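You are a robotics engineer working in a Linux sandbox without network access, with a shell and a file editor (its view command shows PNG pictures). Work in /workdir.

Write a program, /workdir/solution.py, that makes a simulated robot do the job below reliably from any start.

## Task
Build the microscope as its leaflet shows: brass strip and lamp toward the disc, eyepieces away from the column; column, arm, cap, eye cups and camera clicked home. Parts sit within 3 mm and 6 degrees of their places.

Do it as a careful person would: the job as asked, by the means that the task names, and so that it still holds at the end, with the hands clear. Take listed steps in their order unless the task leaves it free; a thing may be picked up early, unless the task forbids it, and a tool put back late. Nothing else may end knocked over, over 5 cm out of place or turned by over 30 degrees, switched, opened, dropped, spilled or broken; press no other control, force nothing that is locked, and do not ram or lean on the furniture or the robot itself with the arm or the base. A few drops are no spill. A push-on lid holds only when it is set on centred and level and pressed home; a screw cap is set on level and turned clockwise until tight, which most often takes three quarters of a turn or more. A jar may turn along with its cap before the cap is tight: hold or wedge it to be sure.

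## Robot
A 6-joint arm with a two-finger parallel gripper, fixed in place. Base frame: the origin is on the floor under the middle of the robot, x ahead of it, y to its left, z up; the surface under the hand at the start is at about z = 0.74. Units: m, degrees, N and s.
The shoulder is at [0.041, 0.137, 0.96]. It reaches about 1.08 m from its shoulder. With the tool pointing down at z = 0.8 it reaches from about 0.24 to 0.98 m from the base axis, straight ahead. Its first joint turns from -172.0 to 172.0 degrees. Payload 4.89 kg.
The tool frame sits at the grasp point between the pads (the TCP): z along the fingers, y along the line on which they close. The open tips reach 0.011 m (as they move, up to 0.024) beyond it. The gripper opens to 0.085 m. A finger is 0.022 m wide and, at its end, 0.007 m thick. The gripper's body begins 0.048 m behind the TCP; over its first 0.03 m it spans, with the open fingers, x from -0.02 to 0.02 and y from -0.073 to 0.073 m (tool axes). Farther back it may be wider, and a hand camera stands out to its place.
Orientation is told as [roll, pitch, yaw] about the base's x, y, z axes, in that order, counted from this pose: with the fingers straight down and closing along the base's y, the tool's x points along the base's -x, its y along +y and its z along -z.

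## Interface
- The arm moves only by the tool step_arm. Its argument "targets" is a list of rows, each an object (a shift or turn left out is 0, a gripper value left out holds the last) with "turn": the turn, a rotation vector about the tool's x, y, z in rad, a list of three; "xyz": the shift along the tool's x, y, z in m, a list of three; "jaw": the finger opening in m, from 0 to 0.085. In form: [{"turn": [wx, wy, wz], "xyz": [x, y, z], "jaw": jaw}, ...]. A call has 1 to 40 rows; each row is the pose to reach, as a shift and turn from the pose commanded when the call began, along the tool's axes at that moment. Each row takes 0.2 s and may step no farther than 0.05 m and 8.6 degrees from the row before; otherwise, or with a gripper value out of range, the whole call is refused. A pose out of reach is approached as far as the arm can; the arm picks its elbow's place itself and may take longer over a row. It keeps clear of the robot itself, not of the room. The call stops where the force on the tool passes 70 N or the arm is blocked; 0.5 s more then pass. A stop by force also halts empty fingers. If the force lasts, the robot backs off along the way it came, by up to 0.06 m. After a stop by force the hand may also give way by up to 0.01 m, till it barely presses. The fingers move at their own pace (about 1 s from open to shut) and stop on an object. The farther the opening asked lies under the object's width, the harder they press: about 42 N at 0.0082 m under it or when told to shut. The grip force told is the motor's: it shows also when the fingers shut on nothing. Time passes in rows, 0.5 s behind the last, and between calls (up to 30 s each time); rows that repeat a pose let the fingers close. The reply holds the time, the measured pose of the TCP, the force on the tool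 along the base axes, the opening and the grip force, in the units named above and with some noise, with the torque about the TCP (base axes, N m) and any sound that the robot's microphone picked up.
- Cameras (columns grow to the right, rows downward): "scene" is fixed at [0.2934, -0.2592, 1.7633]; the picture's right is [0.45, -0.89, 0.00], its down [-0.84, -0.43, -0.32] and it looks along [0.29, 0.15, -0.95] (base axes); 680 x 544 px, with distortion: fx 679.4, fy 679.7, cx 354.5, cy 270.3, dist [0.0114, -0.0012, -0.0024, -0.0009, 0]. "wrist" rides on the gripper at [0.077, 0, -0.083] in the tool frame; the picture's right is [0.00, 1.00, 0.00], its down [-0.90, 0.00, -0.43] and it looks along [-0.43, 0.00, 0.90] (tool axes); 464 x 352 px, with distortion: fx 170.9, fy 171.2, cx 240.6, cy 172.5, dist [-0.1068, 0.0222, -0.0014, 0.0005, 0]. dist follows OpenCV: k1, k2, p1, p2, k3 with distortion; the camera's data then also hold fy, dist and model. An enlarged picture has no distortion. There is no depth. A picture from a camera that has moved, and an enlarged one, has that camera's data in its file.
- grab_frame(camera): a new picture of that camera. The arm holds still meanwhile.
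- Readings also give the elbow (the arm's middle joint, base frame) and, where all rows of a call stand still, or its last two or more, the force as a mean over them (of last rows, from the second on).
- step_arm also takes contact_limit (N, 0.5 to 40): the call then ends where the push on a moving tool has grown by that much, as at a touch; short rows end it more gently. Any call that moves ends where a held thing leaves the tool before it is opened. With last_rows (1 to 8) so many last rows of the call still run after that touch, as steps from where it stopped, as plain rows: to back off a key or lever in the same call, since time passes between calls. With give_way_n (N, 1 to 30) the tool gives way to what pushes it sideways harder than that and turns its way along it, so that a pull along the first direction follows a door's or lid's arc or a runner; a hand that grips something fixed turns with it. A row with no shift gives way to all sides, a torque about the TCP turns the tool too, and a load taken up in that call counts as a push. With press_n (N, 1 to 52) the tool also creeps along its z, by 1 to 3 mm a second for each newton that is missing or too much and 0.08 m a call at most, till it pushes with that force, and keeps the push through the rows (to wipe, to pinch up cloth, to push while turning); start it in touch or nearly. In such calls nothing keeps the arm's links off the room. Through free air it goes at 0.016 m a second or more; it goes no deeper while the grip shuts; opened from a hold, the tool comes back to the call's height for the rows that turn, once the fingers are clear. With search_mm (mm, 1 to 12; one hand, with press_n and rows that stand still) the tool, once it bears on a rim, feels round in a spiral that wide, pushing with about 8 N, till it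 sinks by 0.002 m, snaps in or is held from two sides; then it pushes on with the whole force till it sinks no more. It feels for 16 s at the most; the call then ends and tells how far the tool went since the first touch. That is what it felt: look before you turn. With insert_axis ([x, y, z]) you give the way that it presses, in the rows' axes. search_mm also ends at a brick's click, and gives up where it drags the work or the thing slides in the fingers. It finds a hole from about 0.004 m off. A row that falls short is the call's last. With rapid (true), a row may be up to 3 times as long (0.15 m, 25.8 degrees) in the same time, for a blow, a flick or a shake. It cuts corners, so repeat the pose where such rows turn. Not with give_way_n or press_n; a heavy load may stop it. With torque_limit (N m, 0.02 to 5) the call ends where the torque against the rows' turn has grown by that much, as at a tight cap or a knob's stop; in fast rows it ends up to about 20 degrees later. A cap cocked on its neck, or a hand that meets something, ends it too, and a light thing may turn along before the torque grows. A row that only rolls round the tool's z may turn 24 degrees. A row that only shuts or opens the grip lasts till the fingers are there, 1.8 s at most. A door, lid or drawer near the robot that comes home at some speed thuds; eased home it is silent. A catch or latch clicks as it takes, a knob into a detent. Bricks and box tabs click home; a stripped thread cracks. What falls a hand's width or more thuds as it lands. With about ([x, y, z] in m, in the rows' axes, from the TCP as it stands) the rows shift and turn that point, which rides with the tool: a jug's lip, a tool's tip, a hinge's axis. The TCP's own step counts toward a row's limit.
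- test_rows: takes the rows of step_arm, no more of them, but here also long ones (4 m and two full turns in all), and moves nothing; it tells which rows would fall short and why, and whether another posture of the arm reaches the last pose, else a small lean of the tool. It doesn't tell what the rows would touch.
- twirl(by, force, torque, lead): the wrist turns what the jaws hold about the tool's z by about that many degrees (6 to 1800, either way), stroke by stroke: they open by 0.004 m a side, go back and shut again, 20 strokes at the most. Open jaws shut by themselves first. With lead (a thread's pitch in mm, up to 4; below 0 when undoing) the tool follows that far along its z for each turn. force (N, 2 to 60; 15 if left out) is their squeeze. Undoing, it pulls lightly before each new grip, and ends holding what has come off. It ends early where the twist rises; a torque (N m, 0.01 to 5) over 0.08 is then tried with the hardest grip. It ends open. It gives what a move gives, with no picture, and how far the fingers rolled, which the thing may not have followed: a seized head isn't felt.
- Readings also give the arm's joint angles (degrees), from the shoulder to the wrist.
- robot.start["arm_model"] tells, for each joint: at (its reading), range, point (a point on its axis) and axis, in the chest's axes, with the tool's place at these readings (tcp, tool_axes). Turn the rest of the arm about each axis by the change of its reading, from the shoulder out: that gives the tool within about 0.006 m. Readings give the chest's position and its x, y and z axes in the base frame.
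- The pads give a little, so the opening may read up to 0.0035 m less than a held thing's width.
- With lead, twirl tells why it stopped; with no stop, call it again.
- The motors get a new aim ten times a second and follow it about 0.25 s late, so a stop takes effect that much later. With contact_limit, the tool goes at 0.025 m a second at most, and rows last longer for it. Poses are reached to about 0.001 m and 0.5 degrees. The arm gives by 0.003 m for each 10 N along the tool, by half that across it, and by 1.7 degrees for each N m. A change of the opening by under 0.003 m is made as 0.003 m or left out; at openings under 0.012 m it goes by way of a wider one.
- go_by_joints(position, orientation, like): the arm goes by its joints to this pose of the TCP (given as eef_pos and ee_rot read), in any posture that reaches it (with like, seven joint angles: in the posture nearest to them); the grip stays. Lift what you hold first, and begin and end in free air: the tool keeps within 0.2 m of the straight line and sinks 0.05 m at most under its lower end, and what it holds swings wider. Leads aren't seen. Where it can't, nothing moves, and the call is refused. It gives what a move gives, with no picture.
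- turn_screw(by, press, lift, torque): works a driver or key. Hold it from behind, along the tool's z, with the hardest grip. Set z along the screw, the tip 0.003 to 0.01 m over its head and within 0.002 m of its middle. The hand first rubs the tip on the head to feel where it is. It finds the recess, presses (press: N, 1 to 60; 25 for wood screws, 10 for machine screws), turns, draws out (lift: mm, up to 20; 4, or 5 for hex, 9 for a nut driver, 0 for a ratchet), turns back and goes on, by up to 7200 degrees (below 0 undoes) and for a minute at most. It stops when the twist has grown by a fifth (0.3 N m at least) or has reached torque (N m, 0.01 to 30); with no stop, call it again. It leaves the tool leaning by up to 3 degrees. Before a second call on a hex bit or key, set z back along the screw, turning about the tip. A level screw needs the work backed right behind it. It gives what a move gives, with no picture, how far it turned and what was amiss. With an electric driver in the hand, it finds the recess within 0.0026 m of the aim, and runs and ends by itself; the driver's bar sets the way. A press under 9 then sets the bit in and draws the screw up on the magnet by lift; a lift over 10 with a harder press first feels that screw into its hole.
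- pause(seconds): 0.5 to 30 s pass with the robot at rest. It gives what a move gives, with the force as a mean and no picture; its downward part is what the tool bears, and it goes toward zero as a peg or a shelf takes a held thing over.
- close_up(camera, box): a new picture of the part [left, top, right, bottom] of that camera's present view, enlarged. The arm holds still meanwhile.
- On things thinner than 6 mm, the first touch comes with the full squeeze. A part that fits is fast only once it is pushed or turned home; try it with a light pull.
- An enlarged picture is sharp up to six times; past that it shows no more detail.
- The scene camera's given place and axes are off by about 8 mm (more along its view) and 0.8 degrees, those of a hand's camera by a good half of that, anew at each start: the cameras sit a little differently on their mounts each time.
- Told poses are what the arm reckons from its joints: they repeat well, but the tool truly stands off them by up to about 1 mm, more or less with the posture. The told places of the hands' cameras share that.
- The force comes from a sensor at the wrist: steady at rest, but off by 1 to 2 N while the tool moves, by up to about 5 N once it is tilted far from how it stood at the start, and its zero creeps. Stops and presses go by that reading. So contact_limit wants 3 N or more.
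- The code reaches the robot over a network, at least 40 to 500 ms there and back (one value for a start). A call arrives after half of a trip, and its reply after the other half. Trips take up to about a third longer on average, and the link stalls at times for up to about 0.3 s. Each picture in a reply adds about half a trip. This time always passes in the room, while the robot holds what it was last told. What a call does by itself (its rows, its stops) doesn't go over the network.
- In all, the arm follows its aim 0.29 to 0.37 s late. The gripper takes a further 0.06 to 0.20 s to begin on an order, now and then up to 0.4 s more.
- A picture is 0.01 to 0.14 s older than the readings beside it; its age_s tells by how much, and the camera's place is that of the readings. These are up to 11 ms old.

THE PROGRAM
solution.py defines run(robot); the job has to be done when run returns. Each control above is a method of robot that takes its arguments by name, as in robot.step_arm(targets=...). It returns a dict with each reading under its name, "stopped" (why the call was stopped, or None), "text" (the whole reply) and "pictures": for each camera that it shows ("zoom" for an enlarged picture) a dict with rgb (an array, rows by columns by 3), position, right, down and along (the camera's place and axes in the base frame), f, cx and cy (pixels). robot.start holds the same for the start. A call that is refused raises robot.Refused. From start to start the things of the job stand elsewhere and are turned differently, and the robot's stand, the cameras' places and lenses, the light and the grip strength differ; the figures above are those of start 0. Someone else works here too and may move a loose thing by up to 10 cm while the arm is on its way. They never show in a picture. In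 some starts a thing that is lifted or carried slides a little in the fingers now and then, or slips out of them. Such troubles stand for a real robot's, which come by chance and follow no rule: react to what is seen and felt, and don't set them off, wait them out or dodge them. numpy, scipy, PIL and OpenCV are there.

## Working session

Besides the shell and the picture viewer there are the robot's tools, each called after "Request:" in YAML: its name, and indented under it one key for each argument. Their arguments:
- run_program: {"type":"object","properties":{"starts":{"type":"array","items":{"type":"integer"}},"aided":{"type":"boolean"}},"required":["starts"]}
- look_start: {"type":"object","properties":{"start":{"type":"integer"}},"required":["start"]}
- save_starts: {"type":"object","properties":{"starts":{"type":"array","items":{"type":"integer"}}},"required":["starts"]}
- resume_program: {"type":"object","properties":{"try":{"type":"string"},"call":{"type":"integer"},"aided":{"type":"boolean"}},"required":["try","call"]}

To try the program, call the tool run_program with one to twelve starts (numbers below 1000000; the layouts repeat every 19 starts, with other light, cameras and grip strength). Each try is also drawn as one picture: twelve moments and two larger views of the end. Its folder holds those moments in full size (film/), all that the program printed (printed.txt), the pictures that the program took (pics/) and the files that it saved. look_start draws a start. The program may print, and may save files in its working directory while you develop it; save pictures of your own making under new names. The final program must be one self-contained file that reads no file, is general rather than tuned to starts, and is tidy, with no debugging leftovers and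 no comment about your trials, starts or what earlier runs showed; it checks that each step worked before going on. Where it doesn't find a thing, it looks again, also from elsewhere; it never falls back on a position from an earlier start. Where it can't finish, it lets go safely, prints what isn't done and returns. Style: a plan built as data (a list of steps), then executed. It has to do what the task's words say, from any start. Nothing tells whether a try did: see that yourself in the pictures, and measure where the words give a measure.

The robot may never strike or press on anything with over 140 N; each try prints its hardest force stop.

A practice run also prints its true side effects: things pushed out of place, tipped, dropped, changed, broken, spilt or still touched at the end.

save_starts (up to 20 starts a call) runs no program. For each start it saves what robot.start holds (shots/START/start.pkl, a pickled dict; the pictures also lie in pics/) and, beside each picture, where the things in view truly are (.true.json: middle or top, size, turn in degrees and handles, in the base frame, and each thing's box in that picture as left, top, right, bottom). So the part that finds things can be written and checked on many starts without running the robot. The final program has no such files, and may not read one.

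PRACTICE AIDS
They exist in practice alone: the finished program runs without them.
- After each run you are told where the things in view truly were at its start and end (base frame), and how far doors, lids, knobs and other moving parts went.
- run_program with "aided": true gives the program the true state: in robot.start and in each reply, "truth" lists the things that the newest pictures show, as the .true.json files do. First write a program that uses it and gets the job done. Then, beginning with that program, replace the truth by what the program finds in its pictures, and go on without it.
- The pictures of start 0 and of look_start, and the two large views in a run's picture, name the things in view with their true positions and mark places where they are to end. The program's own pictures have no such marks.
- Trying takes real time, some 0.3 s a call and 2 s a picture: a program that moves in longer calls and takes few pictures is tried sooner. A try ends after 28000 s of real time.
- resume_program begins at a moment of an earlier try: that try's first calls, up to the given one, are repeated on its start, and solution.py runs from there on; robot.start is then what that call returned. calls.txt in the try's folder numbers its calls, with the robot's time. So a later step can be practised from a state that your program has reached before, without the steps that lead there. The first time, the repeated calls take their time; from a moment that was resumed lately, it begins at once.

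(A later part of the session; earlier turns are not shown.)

```bash
cd /workdir; cat src/00_header.py src/70_job.py
```

```text
"""Builds a stereo microscope from its kit, with one arm and the camera on its hand.

The board, the leaflet and the parts are found by laying their shapes on the edges in the pictures.
Then the steps of PLAN are carried out in order: a part is taken in a grasp that suits its seat, lined up
by sight, felt in, pressed till it clicks where it has a catch, and checked once it has been let go.
When a part slips or is not where it was seen, the robot looks round again and repeats the step.
"""



# ---------------------------------------------------------------------------
# The plan
# ---------------------------------------------------------------------------

@dataclass(frozen=True)
class Step:
    """One part to build in: its pose on the foot, the part that takes it, how far the two overlap (mm),
    and the push that clicks it home (N)."""
    name: str
    kind: Kind
    home: np.ndarray
    onto: str
    overlap: float
    push: float = 0.0

    @property
    def entered(self):
        """How far short of its seat the part is once it is past the rim; a catch holds it off by some mm."""
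        return max(self.overlap - 2.5, self.overlap / 2, 5.0 if self.push else 0.0) * MM


@dataclass(frozen=True)
class Squaring:
    """Bringing a built-in part that has play in its seat back in line with the foot."""
    name: str
    part: str


HEAD_HOME = at(0, -20, 133)
EYEPIECE_HOMES = [HEAD_HOME @ mouth @ at(z=-20) for mouth in EYE_TUBES]
PLAN = [
    Step("stage disc", DISC, at(0, -20, 16), "foot", 3),
    Step("lamp", LAMP, at(64, -20, 16), "foot", 14),
    Step("column", COLUMN, at(0, 75, 16), "foot", 34, push=32),
    Step("sleeve", SLEEVE, at(0, 75, 50), "column", 156),
    Step("focus arm", ARM, at(0, 75, 95), "column", 111, push=32),
    Step("column cap", CAP, at(0, 75, 198), "column", 8, push=25),
    Step("zoom body", ZOOM, at(0, -20, 77.5), "focus arm", 42),
    Step("head", HEAD, HEAD_HOME, "zoom body", 14),
    Step("left eyepiece", EYEPIECE, EYEPIECE_HOMES[0], "head", 20),
    Step("right eyepiece", EYEPIECE, EYEPIECE_HOMES[1], "head", 20),
    Step("left eye cup", CUP, EYEPIECE_HOMES[0] @ at(z=38), "left eyepiece", 4, push=21),
    Step("right eye cup", CUP, EYEPIECE_HOMES[1] @ at(z=38), "right eyepiece", 4, push=21),
    Squaring("head in line", "head"),
    Step("camera adapter", ADAPTER, HEAD_HOME @ at(0, 12, 49), "head", 14),
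    Step("camera", CAMERA, HEAD_HOME @ at(0, 12, 85), "camera adapter", 5, push=25),
    Squaring("head still in line", "head"),
]
TOLERANCE = 3 * MM
SQUARING_LEEWAYS = (1.6 * MM, 2.0 * MM, 2.4 * MM, 2.8 * MM, np.inf)
FOOT_SPREADS = (spread(1, 0.1, 0.02, 0.5), spread(6, 0.1, 0.02, 5))
ATTEMPTS = 12
SQUEEZE = 0.012


# ---------------------------------------------------------------------------
# Carrying it out
# ---------------------------------------------------------------------------

class Mishap(Exception):
    """Something went wrong that a new attempt may mend."""


class Misplaced(Mishap):
    """Things are not where they were last seen."""


def levelled(kind, place, due, pivot):
    """The pose, turned about a point till its z is that of the due pose; for a round part, its x too."""
    rotation = swing(place[:3, 2], due[:3, 2]) if kind.sides else due[:3, :3] @ place[:3, :3].T
    return pose(pivot, rotation) @ pose(-pivot) @ place


def joined(things, home):
    """One shape of some built-in parts at their due poses, in the frame of a pose on the foot."""
    return Shape(*(Loft(loft.rings, inverse(home) @ thing.home @ loft.place, loft.is_round)
                   for thing in things for loft in thing.shape.lofts))


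class Job:
    def __init__(self, robot):
        self.arm = Arm(robot)
        self.camera = HandCamera(self.arm)
        self.scene = Scene()
        self.built = {"foot": self.scene.foot}
        self.held = None
        self.grasp = None
        self.clicks_before = 0
        self.failed_picks = []
        self.troubles = (Mishap, robot.Refused)

    # Moving and looking

    @property
    def held_place(self):
        return self.arm.tool @ inverse(self.grasp.tool)

    @property
    def held_middle(self):
        return apply(self.held_place, self.held.shape.middle)

    def carried(self, tool):
        return [(self.held.shape, tool @ inverse(self.grasp.tool))] if self.held else []

    def planner(self, thing, strict=True):
        return Planner(self.arm.kinematics, self.scene, thing, strict, self.failed_picks)

    def moving_points(self, jaw=None):
        """Points all over the hand and what it holds, in the tool frame."""
        held = [apply(place, shape.skin) for shape, place in self.carried(pose())]
        return np.concatenate([hand_points(round(max(self.arm.jaw, jaw or 0) / MM)), *held])

    def travel(self, target, jaw=None):
        arm = self.arm
        solids = self.scene.solids() + self.scene.clutter if self.scene.board is not None else []
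        way = find_way(arm.kinematics, Obstacles(solids), arm.aim, target, self.moving_points(jaw))
        if not arm.follow(way or [target], jaw):
            self.check_hold()
            raise Misplaced("the arm was stopped on its way")
        log('  travel top', round(max([p[2, 3] for p in way] + [0]), 3), 'miss', show(target, self.arm.tool))  #DEV
        arm.sync()
        if np.linalg.norm((arm.tool - target)[:3, 3]) > 0.004:
            arm.slide(target)
            arm.sync()
        self.check_hold()

    def look(self, points, least_zoom=1.0):
        view = self.camera.look(points, least_zoom)
        view.hand += self.carried(view.tool)
        return view

    def viewpoint(self, point, yaw, pitch, distance):
        """The tool pose from which the camera sees the point clear of the fingers."""
        turned = turn(Z, yaw) @ turn(Y, pitch) @ TOOL_DOWN
        sight = self.camera.mount[:3, 3] + distance * unit(self.camera.mount[:3, 2] + (0.12, 0, 0.05))
        return pose(point - apply(turned, sight)) @ turned

    def survey(self, second=False):
        """Views of the whole board from four places; a second survey takes other places."""
        board, views = self.scene.board, []
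        hang = max([apply(place, shape.points)[:, 2].max() for shape, place in self.carried(pose())] + [0.02])
        ahead, pitch = (-0.04, -12) if second else (0.07, 0)
        stations = (-0.4, -0.15, 0.15, 0.4) if second else (-0.3, -0.1, 0.1, 0.3)
        for x in stations[::-1 if apply(inverse(board), self.arm.aim[:3, 3])[0] > 0 else 1]:
            self.travel(pose((*apply(board, (x, ahead, 0))[:2], 1.06 + hang)) @ turn(Y, pitch) @ TOOL_DOWN,
                        None if self.held else OPEN)
            area = [(x + dx, y, 0) for dx in (-0.27, 0, 0.27) for y in (-0.22, 0.28)]
            views.append(self.look(apply(board, area), 2.4))
        return views

    # Getting to know the table

    def explore(self):
        scene = self.scene
        self.find_board()
        for second in (False, True):
            views = self.survey(second)
            scene.foot.place = scene.find_foot(views, calibrate=True)
            if scene.foot.place is not None:
                break
        else:
            raise Mishap("the foot is not to be seen")
        self.calibrate(views)
        scene.fit_board(views)
        self.find_leaflet(views)
        column = next(thing for thing in scene.things if thing.kind is COLUMN)
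        self.find_parts(views, {column: [scene.board @ COLUMN_HOLDER @ turn(Z, 90 * k) for k in range(4)]})

    def find_board(self):
        self.travel(moved(self.arm.aim, (1.2 - self.arm.aim[2, 3]) * Z), OPEN)
        views = []
        for y in (-0.05, 0.3, -0.4):
            self.travel(shift(0.55, y, 1.2) @ TOOL_DOWN)
            views.append(self.look(apply(shift(0.58, y, TABLE), grid(0.36, 0.72, 0.03).reshape(-1, 3))))
            self.scene.board = find_board(views)
            if self.scene.board is not None:
                return
        raise Mishap("the work board is not to be seen")

    def calibrate(self, views):
        """Corrects the camera's mount from views of the foot all round."""
        foot, views = self.scene.foot, list(views)
        for yaw, pitch, distance in ((90, -20, 0.33), (0, 0, 0.3), (-90, -20, 0.33)):
            self.travel(self.viewpoint(foot.middle, yaw, pitch, distance))
            views.append(self.look(apply(foot.place, foot.shape.points), 3.0))
        foot.place = fit(FOOT.shape, foot.place, spread(5, 0.3, 0.02, 3), views, blurs=(5, 3, 2, 1, 0.5, 0, 0),
                         count=400, calibrate=True)
        log('  mount', show(self.camera.told_mount, self.camera.mount, axes=self.camera.told_mount), np.array([support(FOOT.shape, foot.place, [v]) for v in views]))  #DEV
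        for v in views[-3:]: snap('calib', v, [(FOOT.shape, foot.place)])  #DEV

    def find_leaflet(self, views):
        scene = self.scene
        for x in (0.05, -0.15, 0.25):
            self.travel(pose((*apply(scene.board, (x, -0.02, 0))[:2], 1.16)) @ turn(Y, -28) @ TOOL_DOWN)
            space = [(x + dx, y, z) for dx in (-0.36, 0, 0.36) for y, z in ((0.13, 0), (0.33, 0.29))]
            view = self.look(apply(scene.board, space))
            found = scene.find_leaflet(view, views)
            snap('leaflet', view, scene.leaflet)  #DEV
            if found:
                return

    def find_parts(self, views, hints):
        """Finds all loose parts in the views of a survey, and surveys from elsewhere if one is missing."""
        scene = self.scene
        loose = [thing for thing in scene.things if thing.home is None and thing is not self.held]
        for thing in loose:
            thing.place, thing.doubtful = None, False
        scene.find_clutter(views)
        scene.find(loose, views, hints)
        if any(thing.place is None or thing.doubtful for thing in loose):
            views = views + self.survey(second=True)
            for thing in (t for t in loose if t.doubtful):
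                hints[thing], thing.place = [], None
            scene.find(loose, views, hints, THOROUGH_SEARCH)
        scene.find_clutter(views)
        for v in views: snap('survey', v, scene.solids() + scene.clutter)  #DEV

    def find_foot_again(self, views):
        scene, foot = self.scene, self.scene.foot
        others = [(t.shape, t.place) for t in self.built.values() if t is not foot]
        quality, place = refit(FOOT.shape, foot.place, views, others, *FOOT_SPREADS)
        if quality < 0.55:
            place = scene.find_foot(views, calibrate=False)
        if place is not None:
            scene.carry_along(foot, place)

    def look_round(self, step):
        """Finds the foot and the loose parts anew."""
        scene, views = self.scene, self.survey()
        self.find_foot_again(views)
        hints = {thing: [] if thing.place is None else [thing.place] for thing in scene.things}
        for thing in (t for t in scene.things if t.kind is step.kind and t.place is None):
            hints[thing].append(self.seat(step))
        self.find_parts(views, hints)

    # Taking a part

    def seat(self, step, onto_place=None):
        onto = self.built[step.onto]
        return (onto.place if onto_place is None else onto_place) @ inverse(onto.home) @ step.home

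    def goals(self, step):
        seat = self.seat(step)
        return [Goal(seat @ twin, seat[:3, 2], step.overlap * MM) for twin in step.kind.twins()]

    def nearest_goal(self, step, place):
        return max(self.goals(step), key=lambda goal: np.trace(inverse(goal.place) @ place))

    def misfit(self, step, place):
        """How far a pose is from the seat: (mm sideways, mm short, degrees tilted, degrees turned)."""
        seat = self.seat(step)
        off = max((inverse(seat) @ place @ twin for twin in step.kind.twins()), key=np.trace)
        x, y, z = (apply(off, step.kind.shape.middle) - step.kind.shape.middle) / MM
        return np.hypot(x, y), z, angle_between(off[:3, 2], Z), abs(heading(off)) if step.kind.sides else 0.0

    def seated(self, step, place):
        sideways, short, tilted, turned = self.misfit(step, place)
        if step.push:
            return self.clicked and max(sideways, abs(short)) < 6
        return max(sideways, abs(short)) < 3 and tilted < 6 and turned < 4

    def started(self, step, place):
        """Whether a part in that pose is already partly in its seat."""
        sideways, short, tilted, _ = self.misfit(step, place)
        return sideways < 4 and short < step.overlap - 1 and tilted < 8

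    def loose(self, step):
        return [t for t in self.scene.things if t.kind is step.kind and t.home is None and t.place is not None]

    def choose(self, step):
        """The loose part for a step and how to take it: straight to its seat if that can be done."""
        things = self.loose(step)
        if not things:
            raise Misplaced(f"no {step.kind.name} is to be seen")
        goals = self.goals(step)
        for thing in things:
            if self.started(step, thing.place):
                return self.planner(thing).best([self.nearest_goal(step, thing.place)]), True
        for strict in (True, False):
            planners = [self.planner(thing, strict) for thing in things]
            for direct in (True, False):
                choice = min((p.best(goals) if direct else p.detour(goals) for p in planners), key=lambda c: c.cost)
                if choice.grasp:
                    return choice, direct
        self.shove(things[0])
        raise Misplaced(f"the {step.kind.name} could not be taken where it lay")

    def shove(self, thing):
        """Pushes a thing into the open with shut fingers; where there is no room for that, doubts that it is there."""
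        arm, stroke = self.arm, self.planner(thing).stroke() or self.planner(thing, strict=False).stroke()
        if stroke is None:
            self.scene.mirages.append((thing.kind, thing.middle))
            return
        start, end = stroke
        log('  SHOVE', thing.middle * 1000, (end - start)[:3, 3] * 1000, start[:3, 2])  #DEV
        self.travel(backed(start, HOVER), 0.0)
        self.sight(thing, [], 6 * MM)
        if arm.slide(start, 0.005, contact_limit=6):
            arm.slide(end, 0.005, contact_limit=10)
        arm.slide(backed(arm.aim, HOVER), 0.012)

    def fetch(self, step):
        """Takes the part for a step in a grasp that suits its seat."""
        for _ in range(4):
            choice, direct = self.choose(step)
            if choice.grasp is None:
                break
            started = self.started(step, choice.thing.place)
            log(f'  plan {choice.cost:.2f} direct {direct} started {started} grasp', choice.grasp.tool[:3, 3] * 1000, choice.grasp.tool[:3, 2], round(choice.grasp.width, 4), 'pick', (choice.thing.place @ choice.grasp.tool)[:3, 2], 'put', choice.goal and (choice.goal.place @ choice.grasp.tool)[:3, [2, 0]].T.ravel())  #DEV
            self.take(choice.thing, choice.grasp)
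            if started:
                return
            self.lift()
            if direct:
< truncated lines 325-406 >
...urn thing

    def set_down(self, goal=None):
        """Lays the held thing down on the board, standing if that can be done."""
        arm, planner = self.arm, self.planner(self.held)
        as_held = pose(rotation=self.held_place[:3, :3])
        in_hand = Grasp(self.grasp.tool, self.grasp.width, 0.0)
        for rest in (pose(), *self.held.kind.rests, as_held):
            goal = goal or planner.best(planner.resting_goals(rest), in_hand).goal
        goal = goal or planner.resting_goals(as_held)[0]
        self.travel(moved(goal.place @ self.grasp.tool, 0.04 * Z))
        if arm.advance(-0.03 * Z, 0.004, contact_limit=4):
            arm.advance(-0.025 * Z, 0.0015, contact_limit=4)
        self.let_go()

    # Building it in

    def measure(self, step, goal, views):
        """Looks at the held part and its seat together; returns the goal as it then seems to lie."""
        onto = self.built[step.onto]
        skin = apply(onto.place, onto.shape.skin)
        near = skin[np.linalg.norm(skin - goal.mouth, axis=1) < 0.06]
        views.append(self.check_grip(spread(0.4, 0.25, 0.5, 0.8), near))
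        quality, place = refit(onto.shape, onto.place, views, self.scene.solids(onto), spread(1, 0.4, 0.25, 0.7),
                               spread(5, 1, 0.5, 5), onto.place)
        snap('seat ' + step.name, views[-1], [(onto.shape, place)])  #DEV
        if quality < 0.4:
            raise Misplaced(f"the {step.onto} is not where it was")
        change = levelled(onto.kind, place, onto.place, goal.mouth) @ inverse(onto.place)
        return Goal(change @ goal.place, goal.out, goal.way), change

    def vantage(self, goal):
        """A tool pose over the goal, set back as far as it takes to see its mouth past the held part."""
        over = moved(goal.place @ self.grasp.tool, (goal.way + 0.04) * goal.out)
        back = unit(np.cross(goal.out, np.cross(goal.out, over[:3, 0])))
        obstacles, tool, eye = Obstacles(self.scene.solids()), over, apply(self.grasp.tool, self.camera.mount[:3, 3])
        for distance in np.arange(0.01, 0.07, 0.01):
            hidden = self.held.shape.hides(eye, apply(self.grasp.tool @ inverse(tool), [goal.mouth]))
            farther = moved(over, distance * back)
            if not hidden[0] or obstacles.clearance(apply(farther, self.moving_points())).min() < 0.008:
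                break
            tool = farther
        return tool

    def suitable(self, step, goals):
        """The goal that the held part best reaches in its present grasp."""
        goal = self.planner(self.held, strict=False).best(goals, self.grasp).goal
        if goal is None:
            self.grasp.cost = np.inf
            raise Mishap(f"the grasp on the {step.kind.name} does not suit its seat")
        return goal

    def hover(self, goal, gap):
        """Takes the held part to a gap over the mouth of its seat; backs off if it touches on the way."""
        free = self.arm.slide(moved(goal.place @ self.grasp.tool, (goal.way + gap) * goal.out), 0.005, contact_limit=12)
        if not free:
            log('  TOUCHED on the way')  #DEV
            self.check_hold()
            self.arm.advance(0.015 * goal.out)
        self.arm.sync(goal.out)

    def line_up(self, step):
        """Brings the held part just over its seat; returns its goal."""
        due, views = self.suitable(step, self.goals(step)), []
        self.travel(self.vantage(due))
        goal, change = self.measure(step, due, views)
        for _ in range(3):
            self.hover(self.suitable(step, [goal]), 0.014)
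            goal, change = self.measure(step, due, views)
            aside = np.cross((goal.place @ self.grasp.tool - self.arm.tool)[:3, 3], goal.out)
            if np.linalg.norm(aside) < 0.003:
                break
        self.scene.carry_along(self.built[step.onto], change @ self.built[step.onto].place)
        self.hover(goal, 0.008)
        return goal

    def short_of(self, goal):
        """How far the held part still has to go."""
        return (self.held_middle - apply(goal.place, self.held.shape.middle)) @ goal.out

    def enter(self, goal, entered):
        """Lowers the held part into the mouth of its seat, feeling for it if it catches on the rim."""
        arm, tool = self.arm, goal.place @ self.grasp.tool
        marks = goal.way + np.arange(6, -6.1, -1.5) * MM
        if not arm.follow([moved(tool, mark * goal.out) for mark in marks], contact_limit=5):
            self.check_hold()
            self.report('caught', goal)  #DEV
            if self.short_of(goal) > entered:
                arm.press(-goal.out, 10, rows=3, search_mm=3)
                self.report('search', goal)  #DEV
                arm.ease(-goal.out)

    def push_home(self, step, goal):
        """Lowers the held part onto its seat and presses it as hard as it takes."""
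        arm = self.arm
        for _ in range(4):
            if self.short_of(goal) > 0.008:
                arm.advance((0.005 - self.short_of(goal)) * goal.out, 0.004, contact_limit=10)
                self.check_hold()
                self.report('slide', goal)  #DEV
        arm.advance(-(np.clip(self.short_of(goal), 0, 0.008) + 0.004) * goal.out, 0.0012, contact_limit=5)
        self.report('bottom', goal)  #DEV
        if step.push:
            if self.short_of(goal) < step.entered:
                arm.press(-goal.out, step.push)
                self.report('press', goal)  #DEV
            if not self.clicked and -2 * MM < self.short_of(goal) < step.entered:
                arm.press(-goal.out, step.push + 8, rows=4)
                self.report('press', goal)  #DEV
        elif self.short_of(goal) > 0.0015:
            arm.press(-goal.out, 12)
            self.report('press', goal)  #DEV
        arm.ease(-goal.out)
        slid = -self.short_of(goal)
        if slid > 3 * MM:
            self.grasp.tool = inverse(moved(self.held_place, slid * goal.out)) @ arm.tool

    def report(self, tag, goal): log(f'  {tag}: left {self.short_of(goal) * 1000:.1f} of {goal.way * 1000:.0f}', show(goal.place @ self.grasp.tool, self.arm.tool, axes=goal.place), 'F', self.arm.force @ goal.place[:3, :3], f'w {self.arm.jaw * 1000:.1f}')  #DEV

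    def withdraw(self, goal):
        self.arm.advance(max(goal.way + 0.02 - self.short_of(goal), 0.01) * goal.out, 0.005)
        self.arm.sync()

    def build_in(self, step):
        goal, started = self.nearest_goal(step, self.held_place), self.started(step, self.held_place)
        if started and not step.push:
            self.withdraw(goal)
        if not (started and step.push):
            goal = self.line_up(step)
            self.clicks_before = self.arm.clicks
            self.report('over', goal)  #DEV
            self.enter(goal, step.entered)
        self.push_home(step, goal)
        try:
            if not self.went_home(step, goal):
                raise Mishap(f"the {step.kind.name} did not go home")
        except Mishap:
            if self.held:
                self.withdraw(goal)
            raise
        self.confirm(step, self.let_go())

    @property
    def clicked(self):
        return self.arm.clicks > self.clicks_before

    def went_home(self, step, goal):
        if step.push:
            self.report('checked', goal)  #DEV
            return self.clicked
        self.check_grip(spread(0.5, 0.5, 0.5, 0.8))
        self.report('checked', goal)  #DEV
        return self.short_of(goal) < 0.0025

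    def confirm(self, step, thing):
        """Looks whether a part that has been let go sits in its place, and notes it as built in.
        For a part that has clicked home but cannot be made out, the click is proof enough."""
        left_at = thing.place
        for yaw in (None, 0, 70):
            if yaw is not None:
                self.review(yaw)
            seat, others = self.seat(step), self.scene.solids(thing)
            views = [self.look(apply(seat, thing.shape.points), 2.5)]
            guess = levelled(step.kind, self.nearest_goal(step, left_at).place, seat, apply(seat, thing.shape.middle))
            rated = [refit(thing.shape, guess, views, others, usual, wide, seat) for usual, wide in (
                (spread(0.7, 0.4, 0.2, 1.0), spread(3, 1, 0.3, 4)), (spread(1.5, 3, 0.5, 1.0), spread(3, 5, 4, 5)))]
            quality, thing.place = rated[int(rated[0][0] < 0.87 * rated[1][0])]
            snap('done ' + step.name, views[0], [(thing.shape, thing.place)])  #DEV
            log('  misfit', np.array([quality, *self.misfit(step, thing.place)]), 'in foot frame', show(self.scene.foot.place @ step.home, thing.place, axes=self.scene.foot.place))  #DEV
            if quality > UNSEEN and self.seated(step, thing.place):
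                return self.note_built(step, thing)
        if step.push:
            thing.place = guess
            return self.note_built(step, thing)
        if quality <= UNSEEN:
            thing.place = None
            raise Misplaced(f"the {step.kind.name} is not to be seen in its place")
        raise Mishap(f"the {step.kind.name} does not sit right")

    def note_built(self, step, thing):
        thing.place = levelled(step.kind, thing.place, self.seat(step), thing.middle)
        thing.home, thing.base, self.built[step.name] = step.home, self.built[step.onto], thing

    def do(self, step):
        """Carries out a step; after a mishap it looks round, takes the part anew where needed, and goes on.
        A part that looks alike from both ends and won't go home is taken to be upside down."""
        unsure, tries_in_hand, self.clicks_before, self.failed_picks = False, 0, self.arm.clicks, []
        for _ in range(ATTEMPTS):
            try:
                if unsure:
                    self.look_round(step)
                if self.held and (tries_in_hand >= 2 or self.grasp.cost == np.inf):
                    if tries_in_hand >= 2 and step.kind.alike:
                        self.grasp.tool = step.kind.flip() @ self.grasp.tool
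                    self.set_down()
                    self.look_round(step)
                if not self.held:
                    for thing in self.loose(step):
                        if self.seated(step, thing.place):
                            return self.note_built(step, thing)
                    tries_in_hand = 0
                    self.fetch(step)
                tries_in_hand += 1
                return self.build_in(step)
            except self.troubles as trouble:
                print(f"{step.name}: {trouble}")
                log('MISHAP', trouble)  #DEV
                unsure = isinstance(trouble, Misplaced)
        raise Mishap(f"the {step.name} could not be built in")

    # Checking and squaring what is built

    def review(self, yaw=0):
        """Looks at the whole microscope from above and corrects the poses of its foot and its head."""
        scene, foot, head = self.scene, self.scene.foot, self.built.get("head")
        self.travel(self.viewpoint(apply(foot.place, (0, -0.02, 0.17)), yaw, 0, 0.27), OPEN)
        views = [self.look(np.concatenate([apply(t.place, t.shape.points) for t in self.built.values()]), 3.0)]
        quality, place = refit(FOOT.shape, foot.place, views, scene.solids(foot), *FOOT_SPREADS)
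        if quality < 0.45:
            raise Misplaced("the foot is not where it was")
        scene.carry_along(foot, place)
        if head:
            top = [t for t in self.built.values() if t.stands_on(head)]
            shape, others = joined(top, head.home), scene.solids(*top)
            places = [fit(shape, head.place @ turn(Z, angle), spread(3, 0.5, 0.2, 6), views, others,
                          (3, 2, 1, 0.5, 0, 0), count=320) for angle in range(-40, 41, 8)]
            quality, place = best_of((support(shape, place, views, others), place) for place in places)
            log('  swivel', np.array([quality]), 'in foot frame', show(foot.place @ head.home, place, axes=foot.place))  #DEV
            snap('swivel', views[0], [(head.shape, place), (foot.shape, foot.place), (shape, place)])  #DEV
            if quality < 0.43:
                raise Misplaced("the head is not where it was")
            scene.carry_along(head, place)

    def swivel(self, thing, change):
        """Turns and shifts a built-in part within the play of its seat; tells whether there was a grasp for that."""
        arm, grasp = self.arm, self.planner(thing, strict=False).hold_in_place()
        if grasp is None:
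            return False
        log('  plan swivel', grasp.tool[:3, 3] * 1000, grasp.tool[:3, 2], grasp.width, show(thing.place, change @ thing.place))  #DEV
        place = thing.place
        try:
            self.take(thing, grasp)
            arm.follow(straight(arm.aim, change @ arm.aim, degrees=1.5) + [change @ arm.aim] * 3)
            log('  swivelled', arm.force, arm.reading['wrist_torque'], 'miss', show(arm.aim, arm.tool))  #DEV
            self.let_go()
        finally:
            thing.place = place
        self.scene.carry_along(thing, change @ place)
        return True

    def square(self, squaring):
        """Tells whether the part, with all that it bears, is in line with the foot in the end."""
        thing, self.failed_picks, off = self.built[squaring.part], [], np.inf
        for leeway in SQUARING_LEEWAYS:
            try:
                self.review()
                change = level_change(thing.place, self.scene.foot.place @ thing.home)
                middles = np.array([t.middle for t in self.built.values() if t.stands_on(thing)])
                off = np.linalg.norm(apply(change, middles) - middles, axis=1).max()
                log('  off', round(off * 1000, 2))  #DEV
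                if off < leeway or not self.swivel(thing, change):
                    break
            except self.troubles as trouble:
                print(f"{squaring.name}: {trouble}")
                log('MISHAP', trouble)  #DEV
                self.find_foot_again(self.survey())
        return off < TOLERANCE

    def finish(self):
        """Puts down what is still held and takes the hand clear."""
        for _ in range(3):
            try:
                if self.held:
                    self.set_down()
            except self.troubles as trouble:
                print(f"Putting down: {trouble}")
        self.arm.advance(max(1.1 - self.arm.aim[2, 3], 0.03) * Z)


def run(robot):
    job, done = Job(robot), []
    try:
        job.explore()
        for step in PLAN:
            log('STEP', step.name, round(_time.process_time()))  #DEV
            if isinstance(step, Step):
                job.do(step)
            elif not job.square(step):
                continue
            done.append(step)
    except Exception as trouble:
        print(f"Stopped: {trouble}")
        import traceback; log(traceback.format_exc())  #DEV
    job.finish()
    missing = [step.name for step in PLAN if not any(step is other for other in done)]
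    print("Not done: " + ", ".join(missing) if missing else "The microscope is built.")
```

```bash
cd /workdir; ls tmp/watch.on; pgrep -af memwatch; cat dev/memwatch.sh; for r in 015_start1 020_start30; do echo == $r; awk '/STEP focus arm/,/STEP column cap/' runs/$r/log.txt | cut -c1-220 | grep -v "travel top"; done
```

```text
tmp/watch.on
#!/bin/bash
# lowest available memory and largest python RSS while a run goes on
lo=99999; hi=0
while [ -f /workdir/tmp/watch.on ]; do
  r=$(ps -eo rss,comm | awk '/python/{if($1>m)m=$1}END{print int(m/1024)}'); [ $r -gt $hi ] && hi=$r
  echo "lowest available $lo MB, largest process $hi MB" > /workdir/tmp/watch.txt; sleep 1
done
== 015_start1
[ 303.4] STEP focus arm 125
[ 303.4]   plan 1.50 direct True started False grasp [ -0.   -14.3   40.91] [ 0.    0.5  -0.87] 0.044 pick [ 0.5   0.   -0.87] put [ 0.5  -0.   -0.87] [-0.87  0.   -0.5 ]
[ 308.5]     refit near 0.79 [-0.  0.22 -0.41][-0.04 -0.04 -0.05] far 0.79 [ 0.02 0.22 -0.48][-0.15 -0.09 -0.07]
[ 312.9]     refit near 0.71 [-0.03 -0.04 0.37][-0.  0.3 -0.07] far 0.72 [-0.02 -0.04 0.35][-0.07 0.37 -0.1 ]
[ 314.9]   shut width 44.1 of 44.0 force 30.0 [ 1.8 -1.5 -1.2] miss [-0.52 0.01 0.43][ 0.13 -0.2  0.34]
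[ 317.4]     refit near 0.68 [-0.17 0.01 -0.18][ 0.2 -0.11 -0.26] far 0.68 [-0.19 0.  -0.19][ 0.23 -0.12 -0.25]
[ 322.4]     refit near 0.65 [ 0.01 -0.01 0.06][-0.13 0.02 0.07] far 0.65 [ 0.02 -0.01 0.06][-0.12 0.01 0.06]
[ 322.4]     refit near 0.83 [ 0.42 -0.54 -0.05][-0.32 -0.1 -0.01] far 0.83 [ 0.43 -0.92 -0.39][-0.66 -0.09 -0.04]
[ 326.0]     refit near 0.68 [ 0.04 -0.01 -0.01][-0.2 -0.04 0.07] far 0.67 [ 0.05 -0.01 -0.01][-0.25 -0.04 0.09]
[ 326.0]     refit near 0.83 [ 0.34 -0.64 -0.01][-0.36 -0.09 -0.04] far 0.82 [ 0.35 -1.02 -0.38][-0.71 -0.09 -0.05]
[ 328.6]   over: left 118.9 of 111 [ -0.38 -0.16 118.9 ][ 0.03 -0.34 -0.07] F [ 1.4   0.21 -4.5 ] w 44.1
[ 331.3]   caught: left 107.9 of 111 [ 0.32 -0.36 107.9 ][ 0.03 0.17 -0.06] F [ 0.7 -0.9 -4.8] w 44.1
[ 332.5]   slide: left 107.5 of 111 [ 0.32 -0.36 107.5 ][ 0.03 0.17 -0.06] F [ 0.7 -0.6 -5. ] w 44.1
[ 338.6]   slide: left 5.4 of 111 [ 0.15 -0.25 5.5 ][ 0.13 0.17 -0.06] F [ 1.11 -1.   -4.8 ] w 44.1
[ 339.7]   bottom: left 5.6 of 111 [ 0.15 -0.25 5.6 ][ 0.03 0.17 -0.06] F [ 0.91 -1.3  -5.3 ] w 44.1
[ 341.9]       >> heard: snap [-5.4  1.3 25.1]
[ 341.9]   press: left -4.0 of 111 [ 0.05 0.15 -3.1 ][ 1.33 0.01 -0.06] F [-1.28 -5.41 25.1 ] w 44.1
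[ 346.4]     refit near 0.23 [-0.06 0.46 -0.61][-0.5 -0.06 1.01] far 0.64 [-1.75 -0.01 -4.35][ 0.18 1.56 -0.16]
[ 346.4]   checked: left 1.1 of 111 [-0.03 0.19 0.6 ][-0.73 -0.24 -0.02] F [ 0.01 -3.2   4.7 ] w 44.1
[ 352.0]     refit near 0.66 [ 0.09 -0.34 0.16][ 0.25 -0.08 0.1 ] far 0.66 [ 0.09 -0.34 0.14][ 0.34 -0.12 0.09]
[ 352.0]   misfit [0.66 0.35 0.16 0.26 0.08] in foot frame [0.06 0.04 0.35][ 0.25 -0.08 -0.16]
[ 352.0] STEP column cap 131
== 020_start30
[ 293.6] STEP focus arm 89
[ 293.6]   plan 2.30 direct True started False grasp [-0.   14.3  40.91] [ 0.   -0.5  -0.87] 0.044 pick [ 0.48 -0.13 -0.87] put [-0.5   0.   -0.87] [-0.87 -0.    0.5 ]
[ 304.1]     refit near 0.85 [ 0.24 -0.23 -0.06][ 0.08 0.05 -0.11] far 0.85 [ 0.24 -0.23 -0.09][ 0.17 0.06 -0.11]
[ 309.6]     refit near 0.83 [ 0.18 -0.1 -0.03][ 0.07 -0.06 0.04] far 0.84 [ 0.18 -0.11 -0.06][ 0.11 -0.1  0.03]
[ 312.5]   shut width 44.0 of 44.0 force 41.9 [ 1.8 -0.5  2.1] miss [-0.43 -0.23 0.14][-0.05 0.33 -0.21]
[ 315.5]     refit near 0.78 [-0.12 0.47 0. ][-0.24 0.09 -0.01] far 0.77 [-0.12 0.47 -0.01][-0.24 0.09 -0.01]
[ 325.1]     refit near 0.75 [-0.  0.07 -0.09][-0.01 -0.02 -0.03] far 0.75 [ 0.  0.07 -0.12][-0.  -0.03 -0.02]
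[ 325.1]     refit near 0.85 [ 0.43 -0.75 -0.15][0.07 0.04 0.09] far 0.87 [ 0.53 -0.8 -0.88][ 0.  -0.01 0.17]
[ 328.2]     refit near 0.75 [-0.01 -0.01 -0. ][ 0.01 -0.05 -0.01] far 0.75 [-0.01 -0.01 -0. ][ 0.01 -0.06 -0. ]
[ 328.2]     refit near 0.76 [ 0.41 -0.67 -0.13][-0.13 0.05 -0.05] far 0.75 [ 0.48 -0.81 -2.05][-0.38 0.03 0.2 ]
[ 331.0]   over: left 119.2 of 111 [ -0.5  0.86 119.15][-0.05 -0.01 -0.08] F [-1.4 -1.1 -3.1] w 44.0
[ 333.9]   caught: left 108.2 of 111 [ 0.11  0.26 108.05][-0.15 -0.01 -0.08] F [-1.8 -1.  -3.9] w 44.0
[ 335.4]   slide: left 108.5 of 111 [ 0.01 -0.04 108.45][-0.05 -0.01 -0.08] F [-1.5 -0.7 -3.4] w 44.0
[ 341.8]   slide: left 6.0 of 111 [ 0.15 -0.02 5.95][-0.05 -0.01 0.02] F [-3.4  3.  -0.4] w 44.0
[ 344.1]   bottom: left 2.3 of 111 [-0.05 -0.02 2.05][-0.25 -0.01 -0.08] F [-1.9 -0.  -2.6] w 44.0
[ 346.7]       >> heard: snap [-2.7  4.4 29.1]
[ 346.7]   press: left 1.3 of 111 [-0.05 0.48 0.75][-0.45 0.08 -0.13] F [-4.41 -2.71 29.1 ] w 44.0
[ 352.0]   checked: left 1.1 of 111 [-0.04 0.18 0.85][-0.25 -0.01 -0.08] F [-3.7  2.4  1.5] w 44.0
[ 356.5]     refit near 0.67 [-0.14 0.17 1.15][-0.18 0.  0. ] far 0.66 [-0.15 0.23 1.33][-0.12 -0.  -0.02]
[ 356.5]     refit near 0.66 [-0.15 0.24 1.37][-0.12 0.03 -0.02] far 0.66 [-0.14 0.24 1.37][-0.12 0.02 -0.01]
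[ 356.5]   misfit [0.67 0.22 1.15 0.18 0.  ] in foot frame [ 0.06 -0.43 0.89][-0.18 0.  -0.09]
[ 356.5] STEP column cap 93
```

```bash
cd /workdir; for r in 029_start191 029_start197; do echo == $r; cat runs/$r/printed.txt | head -20; ls runs/$r; done; echo; awk '/STEP focus arm/,/STEP column cap/' runs/030_start191/log.txt | cut -c1-220 | grep -v "travel top"; awk '/STEP focus arm/,/STEP column cap/' runs/030_start197/log.txt | cut -c1-220 | grep -v "travel top"
```

```text
== 029_start191
focus arm: the focus arm did not go home
The microscope is built.
calls.txt
film
film.png
pics
printed.txt
solution.py
== 029_start197
focus arm: the focus arm did not go home
The microscope is built.
calls.txt
film
film.png
pics
printed.txt
solution.py

[ 289.4] STEP focus arm 75
[ 289.4]   plan 1.50 direct True started False grasp [  0.   -14.3   40.91] [-0.    0.5  -0.87] 0.044 pick [ 0.49  0.   -0.87] put [ 0.5   0.   -0.87 -0.87 -0.   -0.5 ]
[ 294.5]     refit near 0.79 [ 0.16 0.07 -0.02][ 0.05 -0.16 0.05] far 0.78 [ 0.18 0.07 -0.04][ 0.13 -0.26 0.07]
[ 299.8]     refit near 0.64 [-0.29 0.01 0.1 ][-0.05 0.13 -0.01] far 0.65 [-0.3  0.01 0.11][-0.07 0.15 -0.02]
[ 302.3]   shut width 44.0 of 44.0 force 28.8 [-0.3  1.8  0.9] miss [-0.22 -0.35 0.2 ][ 0.06 0.11 -0.09]
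[ 305.1]     refit near 0.71 [ 0.13 0.04 -0.27][ 0.18 -0.04 -0.22] far 0.72 [ 0.15 0.02 -0.22][ 0.13 -0.06 -0.17]
[ 312.4]     refit near 0.62 [ 0.03 -0.03 0.08][ 0.1 -0.09 0.07] far 0.62 [ 0.03 -0.04 0.07][ 0.03 -0.12 0.08]
[ 312.4]     refit near 0.81 [ 0.3 -0.89 0.07][-0.26 0.03 -0.29] far 0.79 [ 0.32 -1.37 -0.05][-0.61 0.01 -0.27]
[ 320.2]     refit near 0.66 [0.02 0.  0.02][-0.09 0.  0.02] far 0.66 [0.02 0.01 0.02][-0.1 -0.01 0.03]
[ 320.2]     refit near 0.79 [ 0.23 -0.96 0.08][-0.29 0.02 -0.33] far 0.77 [ 0.24 -1.48 -0.1 ][-0.68 0.  -0.28]
[ 326.0]   over: left 119.1 of 111 [ -0.59  0.48 119.28][ 0.21 -0.45 0.15] F [-0.8 -0.8 -1.5] w 44.0
[ 335.2]   slide: left 5.1 of 111 [ 0.05 -0.14 5.08][-0.09 -0.19 0.1 ] F [-2.  -1.3 -2.2] w 44.0
[ 337.4]   bottom: left 1.8 of 111 [-0.05 0.26 1.68][-0.19 -0.18 0.1 ] F [-1.9 -0.8 -1.1] w 44.0
[ 340.0]       >> heard: snap [-4.9  3.4 27.9]
[ 340.0]   press: left -1.3 of 111 [-0.05 -0.14 -0.62][ 1.01 -0.1  0.35] F [-3.4 -4.9 27.9] w 44.0
[ 345.3]   checked: left -0.9 of 111 [-0.05 0.16 -0.62][ 0.41 -0.1  0.35] F [-1.5 -1.8  4.2] w 44.0
[ 349.9]     refit near 0.64 [ 0.11 0.16 -0.14][ 0.2 -0.03 0.1 ] far 0.64 [ 0.1  0.17 -0.18][ 0.23 -0.03 0.11]
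[ 349.9]     refit near 0.64 [ 0.11 0.17 -0.19][ 0.27 -0.03 0.1 ] far 0.64 [ 0.11 0.17 -0.19][ 0.27 -0.03 0.1 ]
[ 349.9]   misfit [ 0.64  0.19 -0.14  0.2   0.1 ] in foot frame [0.4 0.07 0.25][ 0.2 -0.03 0.29]
[ 349.9] STEP column cap 81
[ 275.6] STEP focus arm 50
[ 275.6]   plan 2.00 direct True started False grasp [  0.   -14.3   40.91] [ 0.    0.5  -0.87] 0.044 pick [-0.49  0.06 -0.87] put [ 0.5   0.   -0.87  0.87  0.    0.5 ]
[ 283.2]     refit near 0.87 [ 0.38 -0.35 0.23][-0.04 0.07 0.05] far 0.87 [ 0.35 -0.35 0.39][-0.12 0.25 0.06]
[ 288.9]     refit near 0.84 [ 0.04 -0.04 0.14][ 0.01 0.04 -0.01] far 0.84 [ 0.03 -0.05 0.17][ 0.01 0.1 -0.02]
[ 291.8]   shut width 44.0 of 44.0 force 36.8 [ 2.2 -1.3 -1.7] miss [-0.24 -0.17 0.4 ][0.  0.2 0.34]
[ 294.6]     refit near 0.75 [ 0.02 0.29 -0.05][-0.01 -0.03 -0.02] far 0.74 [ 0.05 0.29 -0.1 ][ 0.01 -0.05 -0.01]
[ 304.7]     refit near 0.81 [ 0.02 0.02 -0.14][ 0.05 -0.13 -0.05] far 0.81 [ 0.05 0.01 -0.2 ][ 0.01 -0.17 -0.05]
[ 304.7]     refit near 0.81 [ 0.7 -0.55 0.24][ 0.04 0.05 -0.42] far 0.83 [ 0.84 -0.45 0.86][ 0.07 -0.04 -0.69]
[ 309.1]     refit near 0.82 [ 0.09 -0.01 -0.08][ 0.  -0.03 0.02] far 0.82 [ 0.11 -0.02 -0.12][ 0.01 -0.07 0.01]
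[ 309.1]     refit near 0.73 [ 0.28 -0.67 -0.32][ 0.07 0.01 -0.18] far 0.72 [ 0.3 -0.7 -0.7][ 0.08 0.01 -0.05]
[ 312.9]   over: left 118.2 of 111 [ -0.23  0.27 118.44][0.35 0.04 0.12] F [-1.1 -0.5 -2.1] w 44.0
[ 321.9]   slide: left 5.9 of 111 [ 0.13 -0.25 5.84][-0.05 -0.14 -0.18] F [ 2.5 -1.8 -1.2] w 44.0
[ 323.9]   bottom: left 2.1 of 111 [ 0.34 -0.05 2.04][-0.15 -0.05 0.07] F [-0.4 -0.9 -2.3] w 44.0
[ 326.5]       >> heard: snap [-4.  -0.8 27.6]
[ 326.5]   press: left -0.1 of 111 [ 0.34 -0.55 0.54][ 0.95 -0.22 -0.13] F [ 0.79 -3.99 27.6 ] w 44.0
[ 330.2]   checked: left 0.3 of 111 [ 0.34 -0.35 0.64][ 0.55 -0.22 -0.13] F [ 2.3 -1.8  3.4] w 44.0
[ 334.6]     refit near 0.64 [ 0.08 -0.47 0.64][-0.05 0.08 -0. ] far 0.65 [ 0.09 -0.44 0.81][ 0.  0.1 -0. ]
[ 334.6]     refit near 0.65 [ 0.09 -0.43 0.86][ 0.02 0.12 -0. ] far 0.65 [ 0.1 -0.43 0.86][ 0.01 0.13 -0. ]
[ 334.6]   misfit [0.64 0.48 0.64 0.09 0.  ] in foot frame [ 0.26 -0.95 0.07][-0.05 0.08 -0.21]
[ 334.6] STEP column cap 53
```

```bash
cd /workdir; grep -n "did not go home" runs/*/printed.txt | cut -c1-150; for r in 029_start191 029_start197; do echo == $r; wc -l runs/$r/calls.txt; head -3 runs/$r/calls.txt | cut -c1-250; done
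```

```text
runs/012_start0/printed.txt:2:left eye cup: the eye cup did not go home
runs/012_start0/printed.txt:3:left eye cup: the eye cup did not go home
runs/012_start0/printed.txt:4:left eye cup: the eye cup did not go home
runs/012_start0/printed.txt:5:left eye cup: the eye cup did not go home
runs/012_start0/printed.txt:6:left eye cup: the eye cup did not go home
runs/012_start0/printed.txt:7:left eye cup: the eye cup did not go home
runs/012_start0/printed.txt:8:left eye cup: the eye cup did not go home
runs/012_start0/printed.txt:9:left eye cup: the eye cup did not go home
runs/015_start1/printed.txt:1:lamp: the lamp did not go home
runs/015_start1/printed.txt:2:lamp: the lamp did not go home
runs/020_start30/printed.txt:1:sleeve: the sleeve did not go home
runs/021_start16/printed.txt:1:lamp: the lamp did not go home
runs/021_start16/printed.txt:2:lamp: the lamp did not go home
runs/021_start16/printed.txt:8:right eye cup: the eye cup did not go home
runs/021_start16/printed.txt:9:right eye cup: the eye cup did not go home
runs/021_start8/printed.txt:4:column: the column did not go home
runs/021_start8/printed.txt:5:column: the column did not go home
runs/021_start8/printed.txt:6:column: the column did not go home
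runs/021_start8/printed.txt:7:column: the column did not go home
runs/021_start8/printed.txt:22:left eye cup: the eye cup did not go home
runs/024_start0/printed.txt:7:right eye cup: the eye cup did not go home
runs/024_start0/printed.txt:8:right eye cup: the eye cup did not go home
runs/024_start0/printed.txt:9:right eye cup: the eye cup did not go home
runs/024_start0/printed.txt:10:right eye cup: the eye cup did not go home
runs/024_start0/printed.txt:11:right eye cup: the eye cup did not go home
runs/024_start0/printed.txt:12:right eye cup: the eye cup did not go home
runs/025_start0/printed.txt:5:right eye cup: the eye cup did not go home
runs/025_start0/printed.txt:6:right eye cup: the eye cup did not go home
runs/025_start3/printed.txt:7:right eye cup: the eye cup did not go home
runs/025_start3/printed.txt:9:right eye cup: the eye cup did not go home
runs/025_start3/printed.txt:10:right eye cup: the eye cup did not go home
runs/029_start191/printed.txt:1:focus arm: the focus arm did not go home
runs/029_start197/printed.txt:1:focus arm: the focus arm did not go home
== 029_start191
385 runs/029_start191/calls.txt
1 2.1 s step_arm
2 4.5 s step_arm
3 4.8 s close_up
== 029_start197
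360 runs/029_start197/calls.txt
1 2.0 s step_arm
2 5.2 s step_arm
3 5.7 s close_up
```

```bash
cd /workdir; cat src/30_robot.py
```

```text
# ---------------------------------------------------------------------------
# The robot: hand, kinematics and motion
# ---------------------------------------------------------------------------

OPEN = 0.085
TOOL_DOWN = np.diag([-1.0, 1.0, -1.0, 1.0])
EYE = (0.077, 0, -0.083)
ROW_LIMIT = 40


def knuckle_of(jaw):
    """The joint of a finger with its link, as tool (y, z) in mm."""
    y = jaw / MM / 2 + 8
    return np.array([y, -79 + np.sqrt(60 ** 2 - (y - 13.2) ** 2)])


def tip_of(jaw):
    """How far the finger tips reach beyond the TCP."""
    return (knuckle_of(jaw)[1] + 43) * MM


def link(a, b, radius, half_x):
    """A bar with round ends between two points of the tool's y-z plane."""
    along = np.r_[0, unit(np.subtract(b, a))]
    place = pose(np.r_[0, np.add(a, b) / 2] * MM, np.c_[along, np.cross(X, along), X])
    return block(np.linalg.norm(np.subtract(b, a)) / 2 + radius, radius, radius, -half_x, half_x, DARK, place=place)


@functools.lru_cache(None)
def fingers_shape(jaw_mm):
    half, tip, knuckle = jaw_mm / 2, tip_of(jaw_mm * MM) / MM, knuckle_of(jaw_mm * MM)
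    lean = np.arctan2(knuckle[0] - 13.2, knuckle[1] + 79)
    crank = (30.6, -85.5) + 31.7 * np.array([np.cos(0.555 - lean), np.sin(0.555 - lean)])
    heel = knuckle + (18, -7)
    finger = [block(11, 3.5, 0, tip - 37.5, tip, DARK, place=at(0, half + 3.5)),
              block(7.5, 3.8, 0, tip - 43, tip - 6, DARK, place=at(0, half + 10.8)),
              link((13.2, -79), knuckle, 6.5, 17.5), link(knuckle, heel, 7, 13.5), link(heel, crank, 7, 13.5)]
    mirrored = [Loft(loft.rings, turn(Z, 180) @ loft.place) for loft in finger]
    palm = Loft([(0, 0, 0, -104, DARK), (19.5, 42, 3, -104, DARK), (19.5, 42, 3, -82, DARK),
                 (15, 17, 3, -48, DARK), (0, 0, 0, -48, DARK)])
    return Shape(*finger, *mirrored, palm)


HAND_BODY = Shape(
    lathe((0, -200, DARK), (39, -200, DARK), (39, -102, DARK), (0, -102, DARK)),
    block(11, 19, 0, -126, -84, DARK, place=at(-46)),
    block(14, 14, 0, -28, 1, DARK, place=at(77, 0, -83) @ turn(Y, -25.5)),
    block(22, 7, 0, -7, 7, DARK, place=at(54, 0, -116) @ turn(Y, -20)))
PAD_POINTS = 96


@functools.lru_cache(None)
def hand_points(jaw_mm):
    """Points all over the hand, in the tool frame, those of the pads first."""
    shape, tip = fingers_shape(jaw_mm), tip_of(jaw_mm * MM)
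    pads = [(x * MM, side * (jaw_mm / 2 + y) * MM, tip - z * MM) for side in (1, -1) for y in (0, 7)
            for x in (-11, -4, 4, 11) for z in (0, 6, 12, 19, 28, 37)]
    links = np.r_[shape.surface(800), HAND_BODY.surface(500)]
    return np.r_[pads, links[links[:, 2] < tip - 12 * MM]]


class Kinematics:
    """Closed-form joints of the arm, in the posture (elbow up, wrist unflipped) in which it starts."""

    def __init__(self, start):
        model = start["arm_model"]
        points, axes = np.array(model["point"]), np.array(model["axis"])
        side = axes[1]
        self.base = points[0] + start["chest position"]
        self.offset = (points[6] - points[0]) @ side
        flat = points - np.outer(points @ side, side)
        self.upper, self.fore = np.linalg.norm(flat[3] - flat[1]), np.linalg.norm(flat[4] - flat[3])
        centre = points[5] + axes[5] * ((points[6] - points[5]) @ axes[5])
        self.wrist, self.tool = np.linalg.norm(centre - points[5]), np.linalg.norm(model["tcp"] - centre)
        self.ranges = np.array(model["range"])[[0, 1, 3, 4, 5, 6]]

    def _wrist_frame(self, position, pointing):
        centre = position - self.tool * pointing - self.base
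        turned = np.arctan2(centre[1], centre[0]) - np.arcsin(min(1.0, self.offset / np.hypot(*centre[:2])))
        out, side = np.array([np.cos(turned), np.sin(turned), 0]), np.array([-np.sin(turned), np.cos(turned), 0])
        pitch = np.arctan2(-pointing @ out, -pointing[2])
        return centre, turned, out, side, pitch, np.cos(pitch) * out - np.sin(pitch) * Z

    def roll(self, tool):
        link_axis = self._wrist_frame(tool[:3, 3], tool[:3, 2])[-1]
        return np.degrees(np.arctan2(tool[:3, 0] @ np.cross(link_axis, tool[:3, 2]), -tool[:3, 0] @ link_axis))

    def with_roll(self, position, pointing, roll):
        x = -self._wrist_frame(position, pointing)[-1]
        return pose(position, np.c_[x, np.cross(pointing, x), pointing]) @ turn(Z, roll)

    def solve(self, tool):
        """(degrees left to the nearest limit, balls (x, y, z, radius) that cover wrist and forearm)."""
        centre, turned, out, side, pitch, link_axis = self._wrist_frame(tool[:3, 3], tool[:3, 2])
        joint = centre - self.wrist * link_axis
        ahead, up = joint @ out, joint[2]
        cosine = (ahead ** 2 + up ** 2 - self.upper ** 2 - self.fore ** 2) / (2 * self.upper * self.fore)
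        elbow = np.arccos(np.clip(cosine, -1, 1))
        shoulder = np.arctan2(ahead, up) - np.arctan2(self.fore * np.sin(elbow), self.upper + self.fore * np.cos(elbow))
        sideways = np.degrees(np.arcsin(np.clip(-tool[:3, 2] @ side, -1, 1)))
        joints = np.r_[np.degrees([turned, shoulder, elbow, shoulder + elbow - pitch]), 90 + sideways, self.roll(tool)]
        room = min((joints - self.ranges[:, 0]).min(), (self.ranges[:, 1] - joints).min(),
                   joints[2] - 14, 72 - abs(sideways), 215 - joints[3])
        bend = self.upper * (np.sin(shoulder) * out + np.cos(shoulder) * Z)
        end = joint - self.offset * side
        balls = [(centre + 0.04 * tool[:3, 2], 0.052), (centre + 0.03 * link_axis, 0.055),
                 *((point, 0.064) for point in np.linspace(centre, joint - 0.03 * link_axis, 4)),
                 *((point, 0.075) for point in np.linspace(end - 0.01 * side, (end + joint) / 2, 3)),
                 *((point, 0.07) for point in np.linspace(end, bend, 9)[1:6])]
        return room, np.array([np.r_[self.base + point, radius] for point, radius in balls])

    def between(self, a, b, step=0.02, degrees=6.0):
        """Poses from a to b, straight in place and even in the last joint; a itself is left out."""
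        first, last = self.roll(a), self.roll(b)
        lean = vector_of(swing(a[:3, 2], b[:3, 2]))

        def pose_at(s):
            return self.with_roll(a[:3, 3] + s * (b[:3, 3] - a[:3, 3]), rotation_of(s * lean) @ a[:3, 2],
                                  first + s * (last - first))
        probes = [pose_at(s) for s in np.linspace(0, 1, 7)]
        fastest = 6 * max(np.degrees(np.linalg.norm(vector_of(inverse(p) @ q))) for p, q in zip(probes, probes[1:]))
        count = int(np.ceil(max(np.linalg.norm(b[:3, 3] - a[:3, 3]) / step, fastest / degrees, 1)))
        return [pose_at(k / count) for k in range(1, count + 1)]


def straight(a, b, step=0.02, degrees=6.0):
    """Poses from a to b by the shortest shift and turn; a itself is left out."""
    change = twist(inverse(a) @ b)
    count = int(np.ceil(max(np.linalg.norm(change[:3]) / step, np.degrees(np.linalg.norm(change[3:])) / degrees, 1)))
    return [nudged(a, change * k / count) for k in range(1, count + 1)]


class Arm:
    """Moves the tool through poses of the base frame. Rows count from the pose last commanded,
    which is reckoned along in `aim`."""

    def __init__(self, robot):
        self.robot = robot
        self.kinematics = Kinematics(robot.start)
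        self.reading = robot.start
        self.aim = self.tool
        self.clicks = 0

    @property
    def tool(self):
        turned = Rotation.from_euler("xyz", self.reading["ee_rot"], degrees=True).as_matrix()
        return pose(self.reading["eef_pos"], turned) @ TOOL_DOWN

    @property
    def jaw(self):
        return float(np.clip(self.reading["width"], 0, OPEN))

    @property
    def force(self):
        return np.array(self.reading["force"])

    @property
    def halted(self):
        """Whether the last move was stopped, or a link of the arm met something."""
        return bool(self.reading["stopped"]) or "leant on" in self.reading["text"]

    @property
    def lost_hold(self):
        return "left the tool" in str(self.reading["stopped"]) or self.reading["finger_force"] < 2

    def _note(self, reading):
        self.reading = reading
        heard = reading["text"].partition("heard")[2]
        self.clicks += "snap" in heard or "click" in heard
        _DEV['t'] = reading['time']  #DEV
        extra = [l for l in reading['text'].split('\n') if l.split(':')[0] not in ('time', 'eef_pos', 'ee_rot', 'force', 'mean force', 'wrist_torque', 'width', 'finger_force', 'joint angles', 'elbow', 'chest position', 'chest axes') and 'joints allow' not in l and 'as much as was asked' not in l and l.strip()]  #DEV
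        if extra: log('      >>', ' / '.join(extra)[:300], self.force)  #DEV

    def follow(self, poses, jaw=None, **options):
        """Runs the poses as rows; tells whether they all ran."""
        for first in range(0, len(poses), ROW_LIMIT):
            part = poses[first:first + ROW_LIMIT]
            changes = [twist(inverse(self.aim) @ p) for p in part]
            rows = [{"xyz": c[:3].tolist(), "turn": c[3:].tolist(), **({} if jaw is None else {"jaw": float(jaw)})}
                    for c in changes]
            self._note(self.robot.step_arm(targets=rows, **options))
            if self.halted or "press_n" in options:
                self.aim = self.tool
                return not self.halted
            self.aim = part[-1]
        return True

    def slide(self, target, step=0.02, **options):
        return self.follow(straight(self.aim, target, step) + [target], **options)

    def advance(self, offset, step=0.02, **options):
        return self.slide(moved(self.aim, offset), step, **options)

    def sync(self, along=(0, 0, 0)):
        """Takes the measured pose for the aim, but for the little that it lags along the last move."""
        tool, along = self.tool, np.asarray(along, float)
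        self.aim = moved(tool, along * np.clip((self.aim - tool)[:3, 3] @ along, -0.7 * MM, 0.7 * MM))

    def press(self, direction, force, rows=8, **options):
        axis = (direction @ self.aim[:3, :3]).tolist()
        return self.follow([self.aim] * rows, press_n=force, insert_axis=axis, **options)

    def ease(self, direction):
        """Backs off till the tool hardly pushes along the direction."""
        for _ in range(4):
            push = -self.force @ direction
            if push > 5:
                self.follow([moved(self.aim, -direction * max(push * 0.25, 1.5) * MM)] * 4)

    def set_jaw(self, jaw):
        self.follow([self.aim] * 3, jaw)
```

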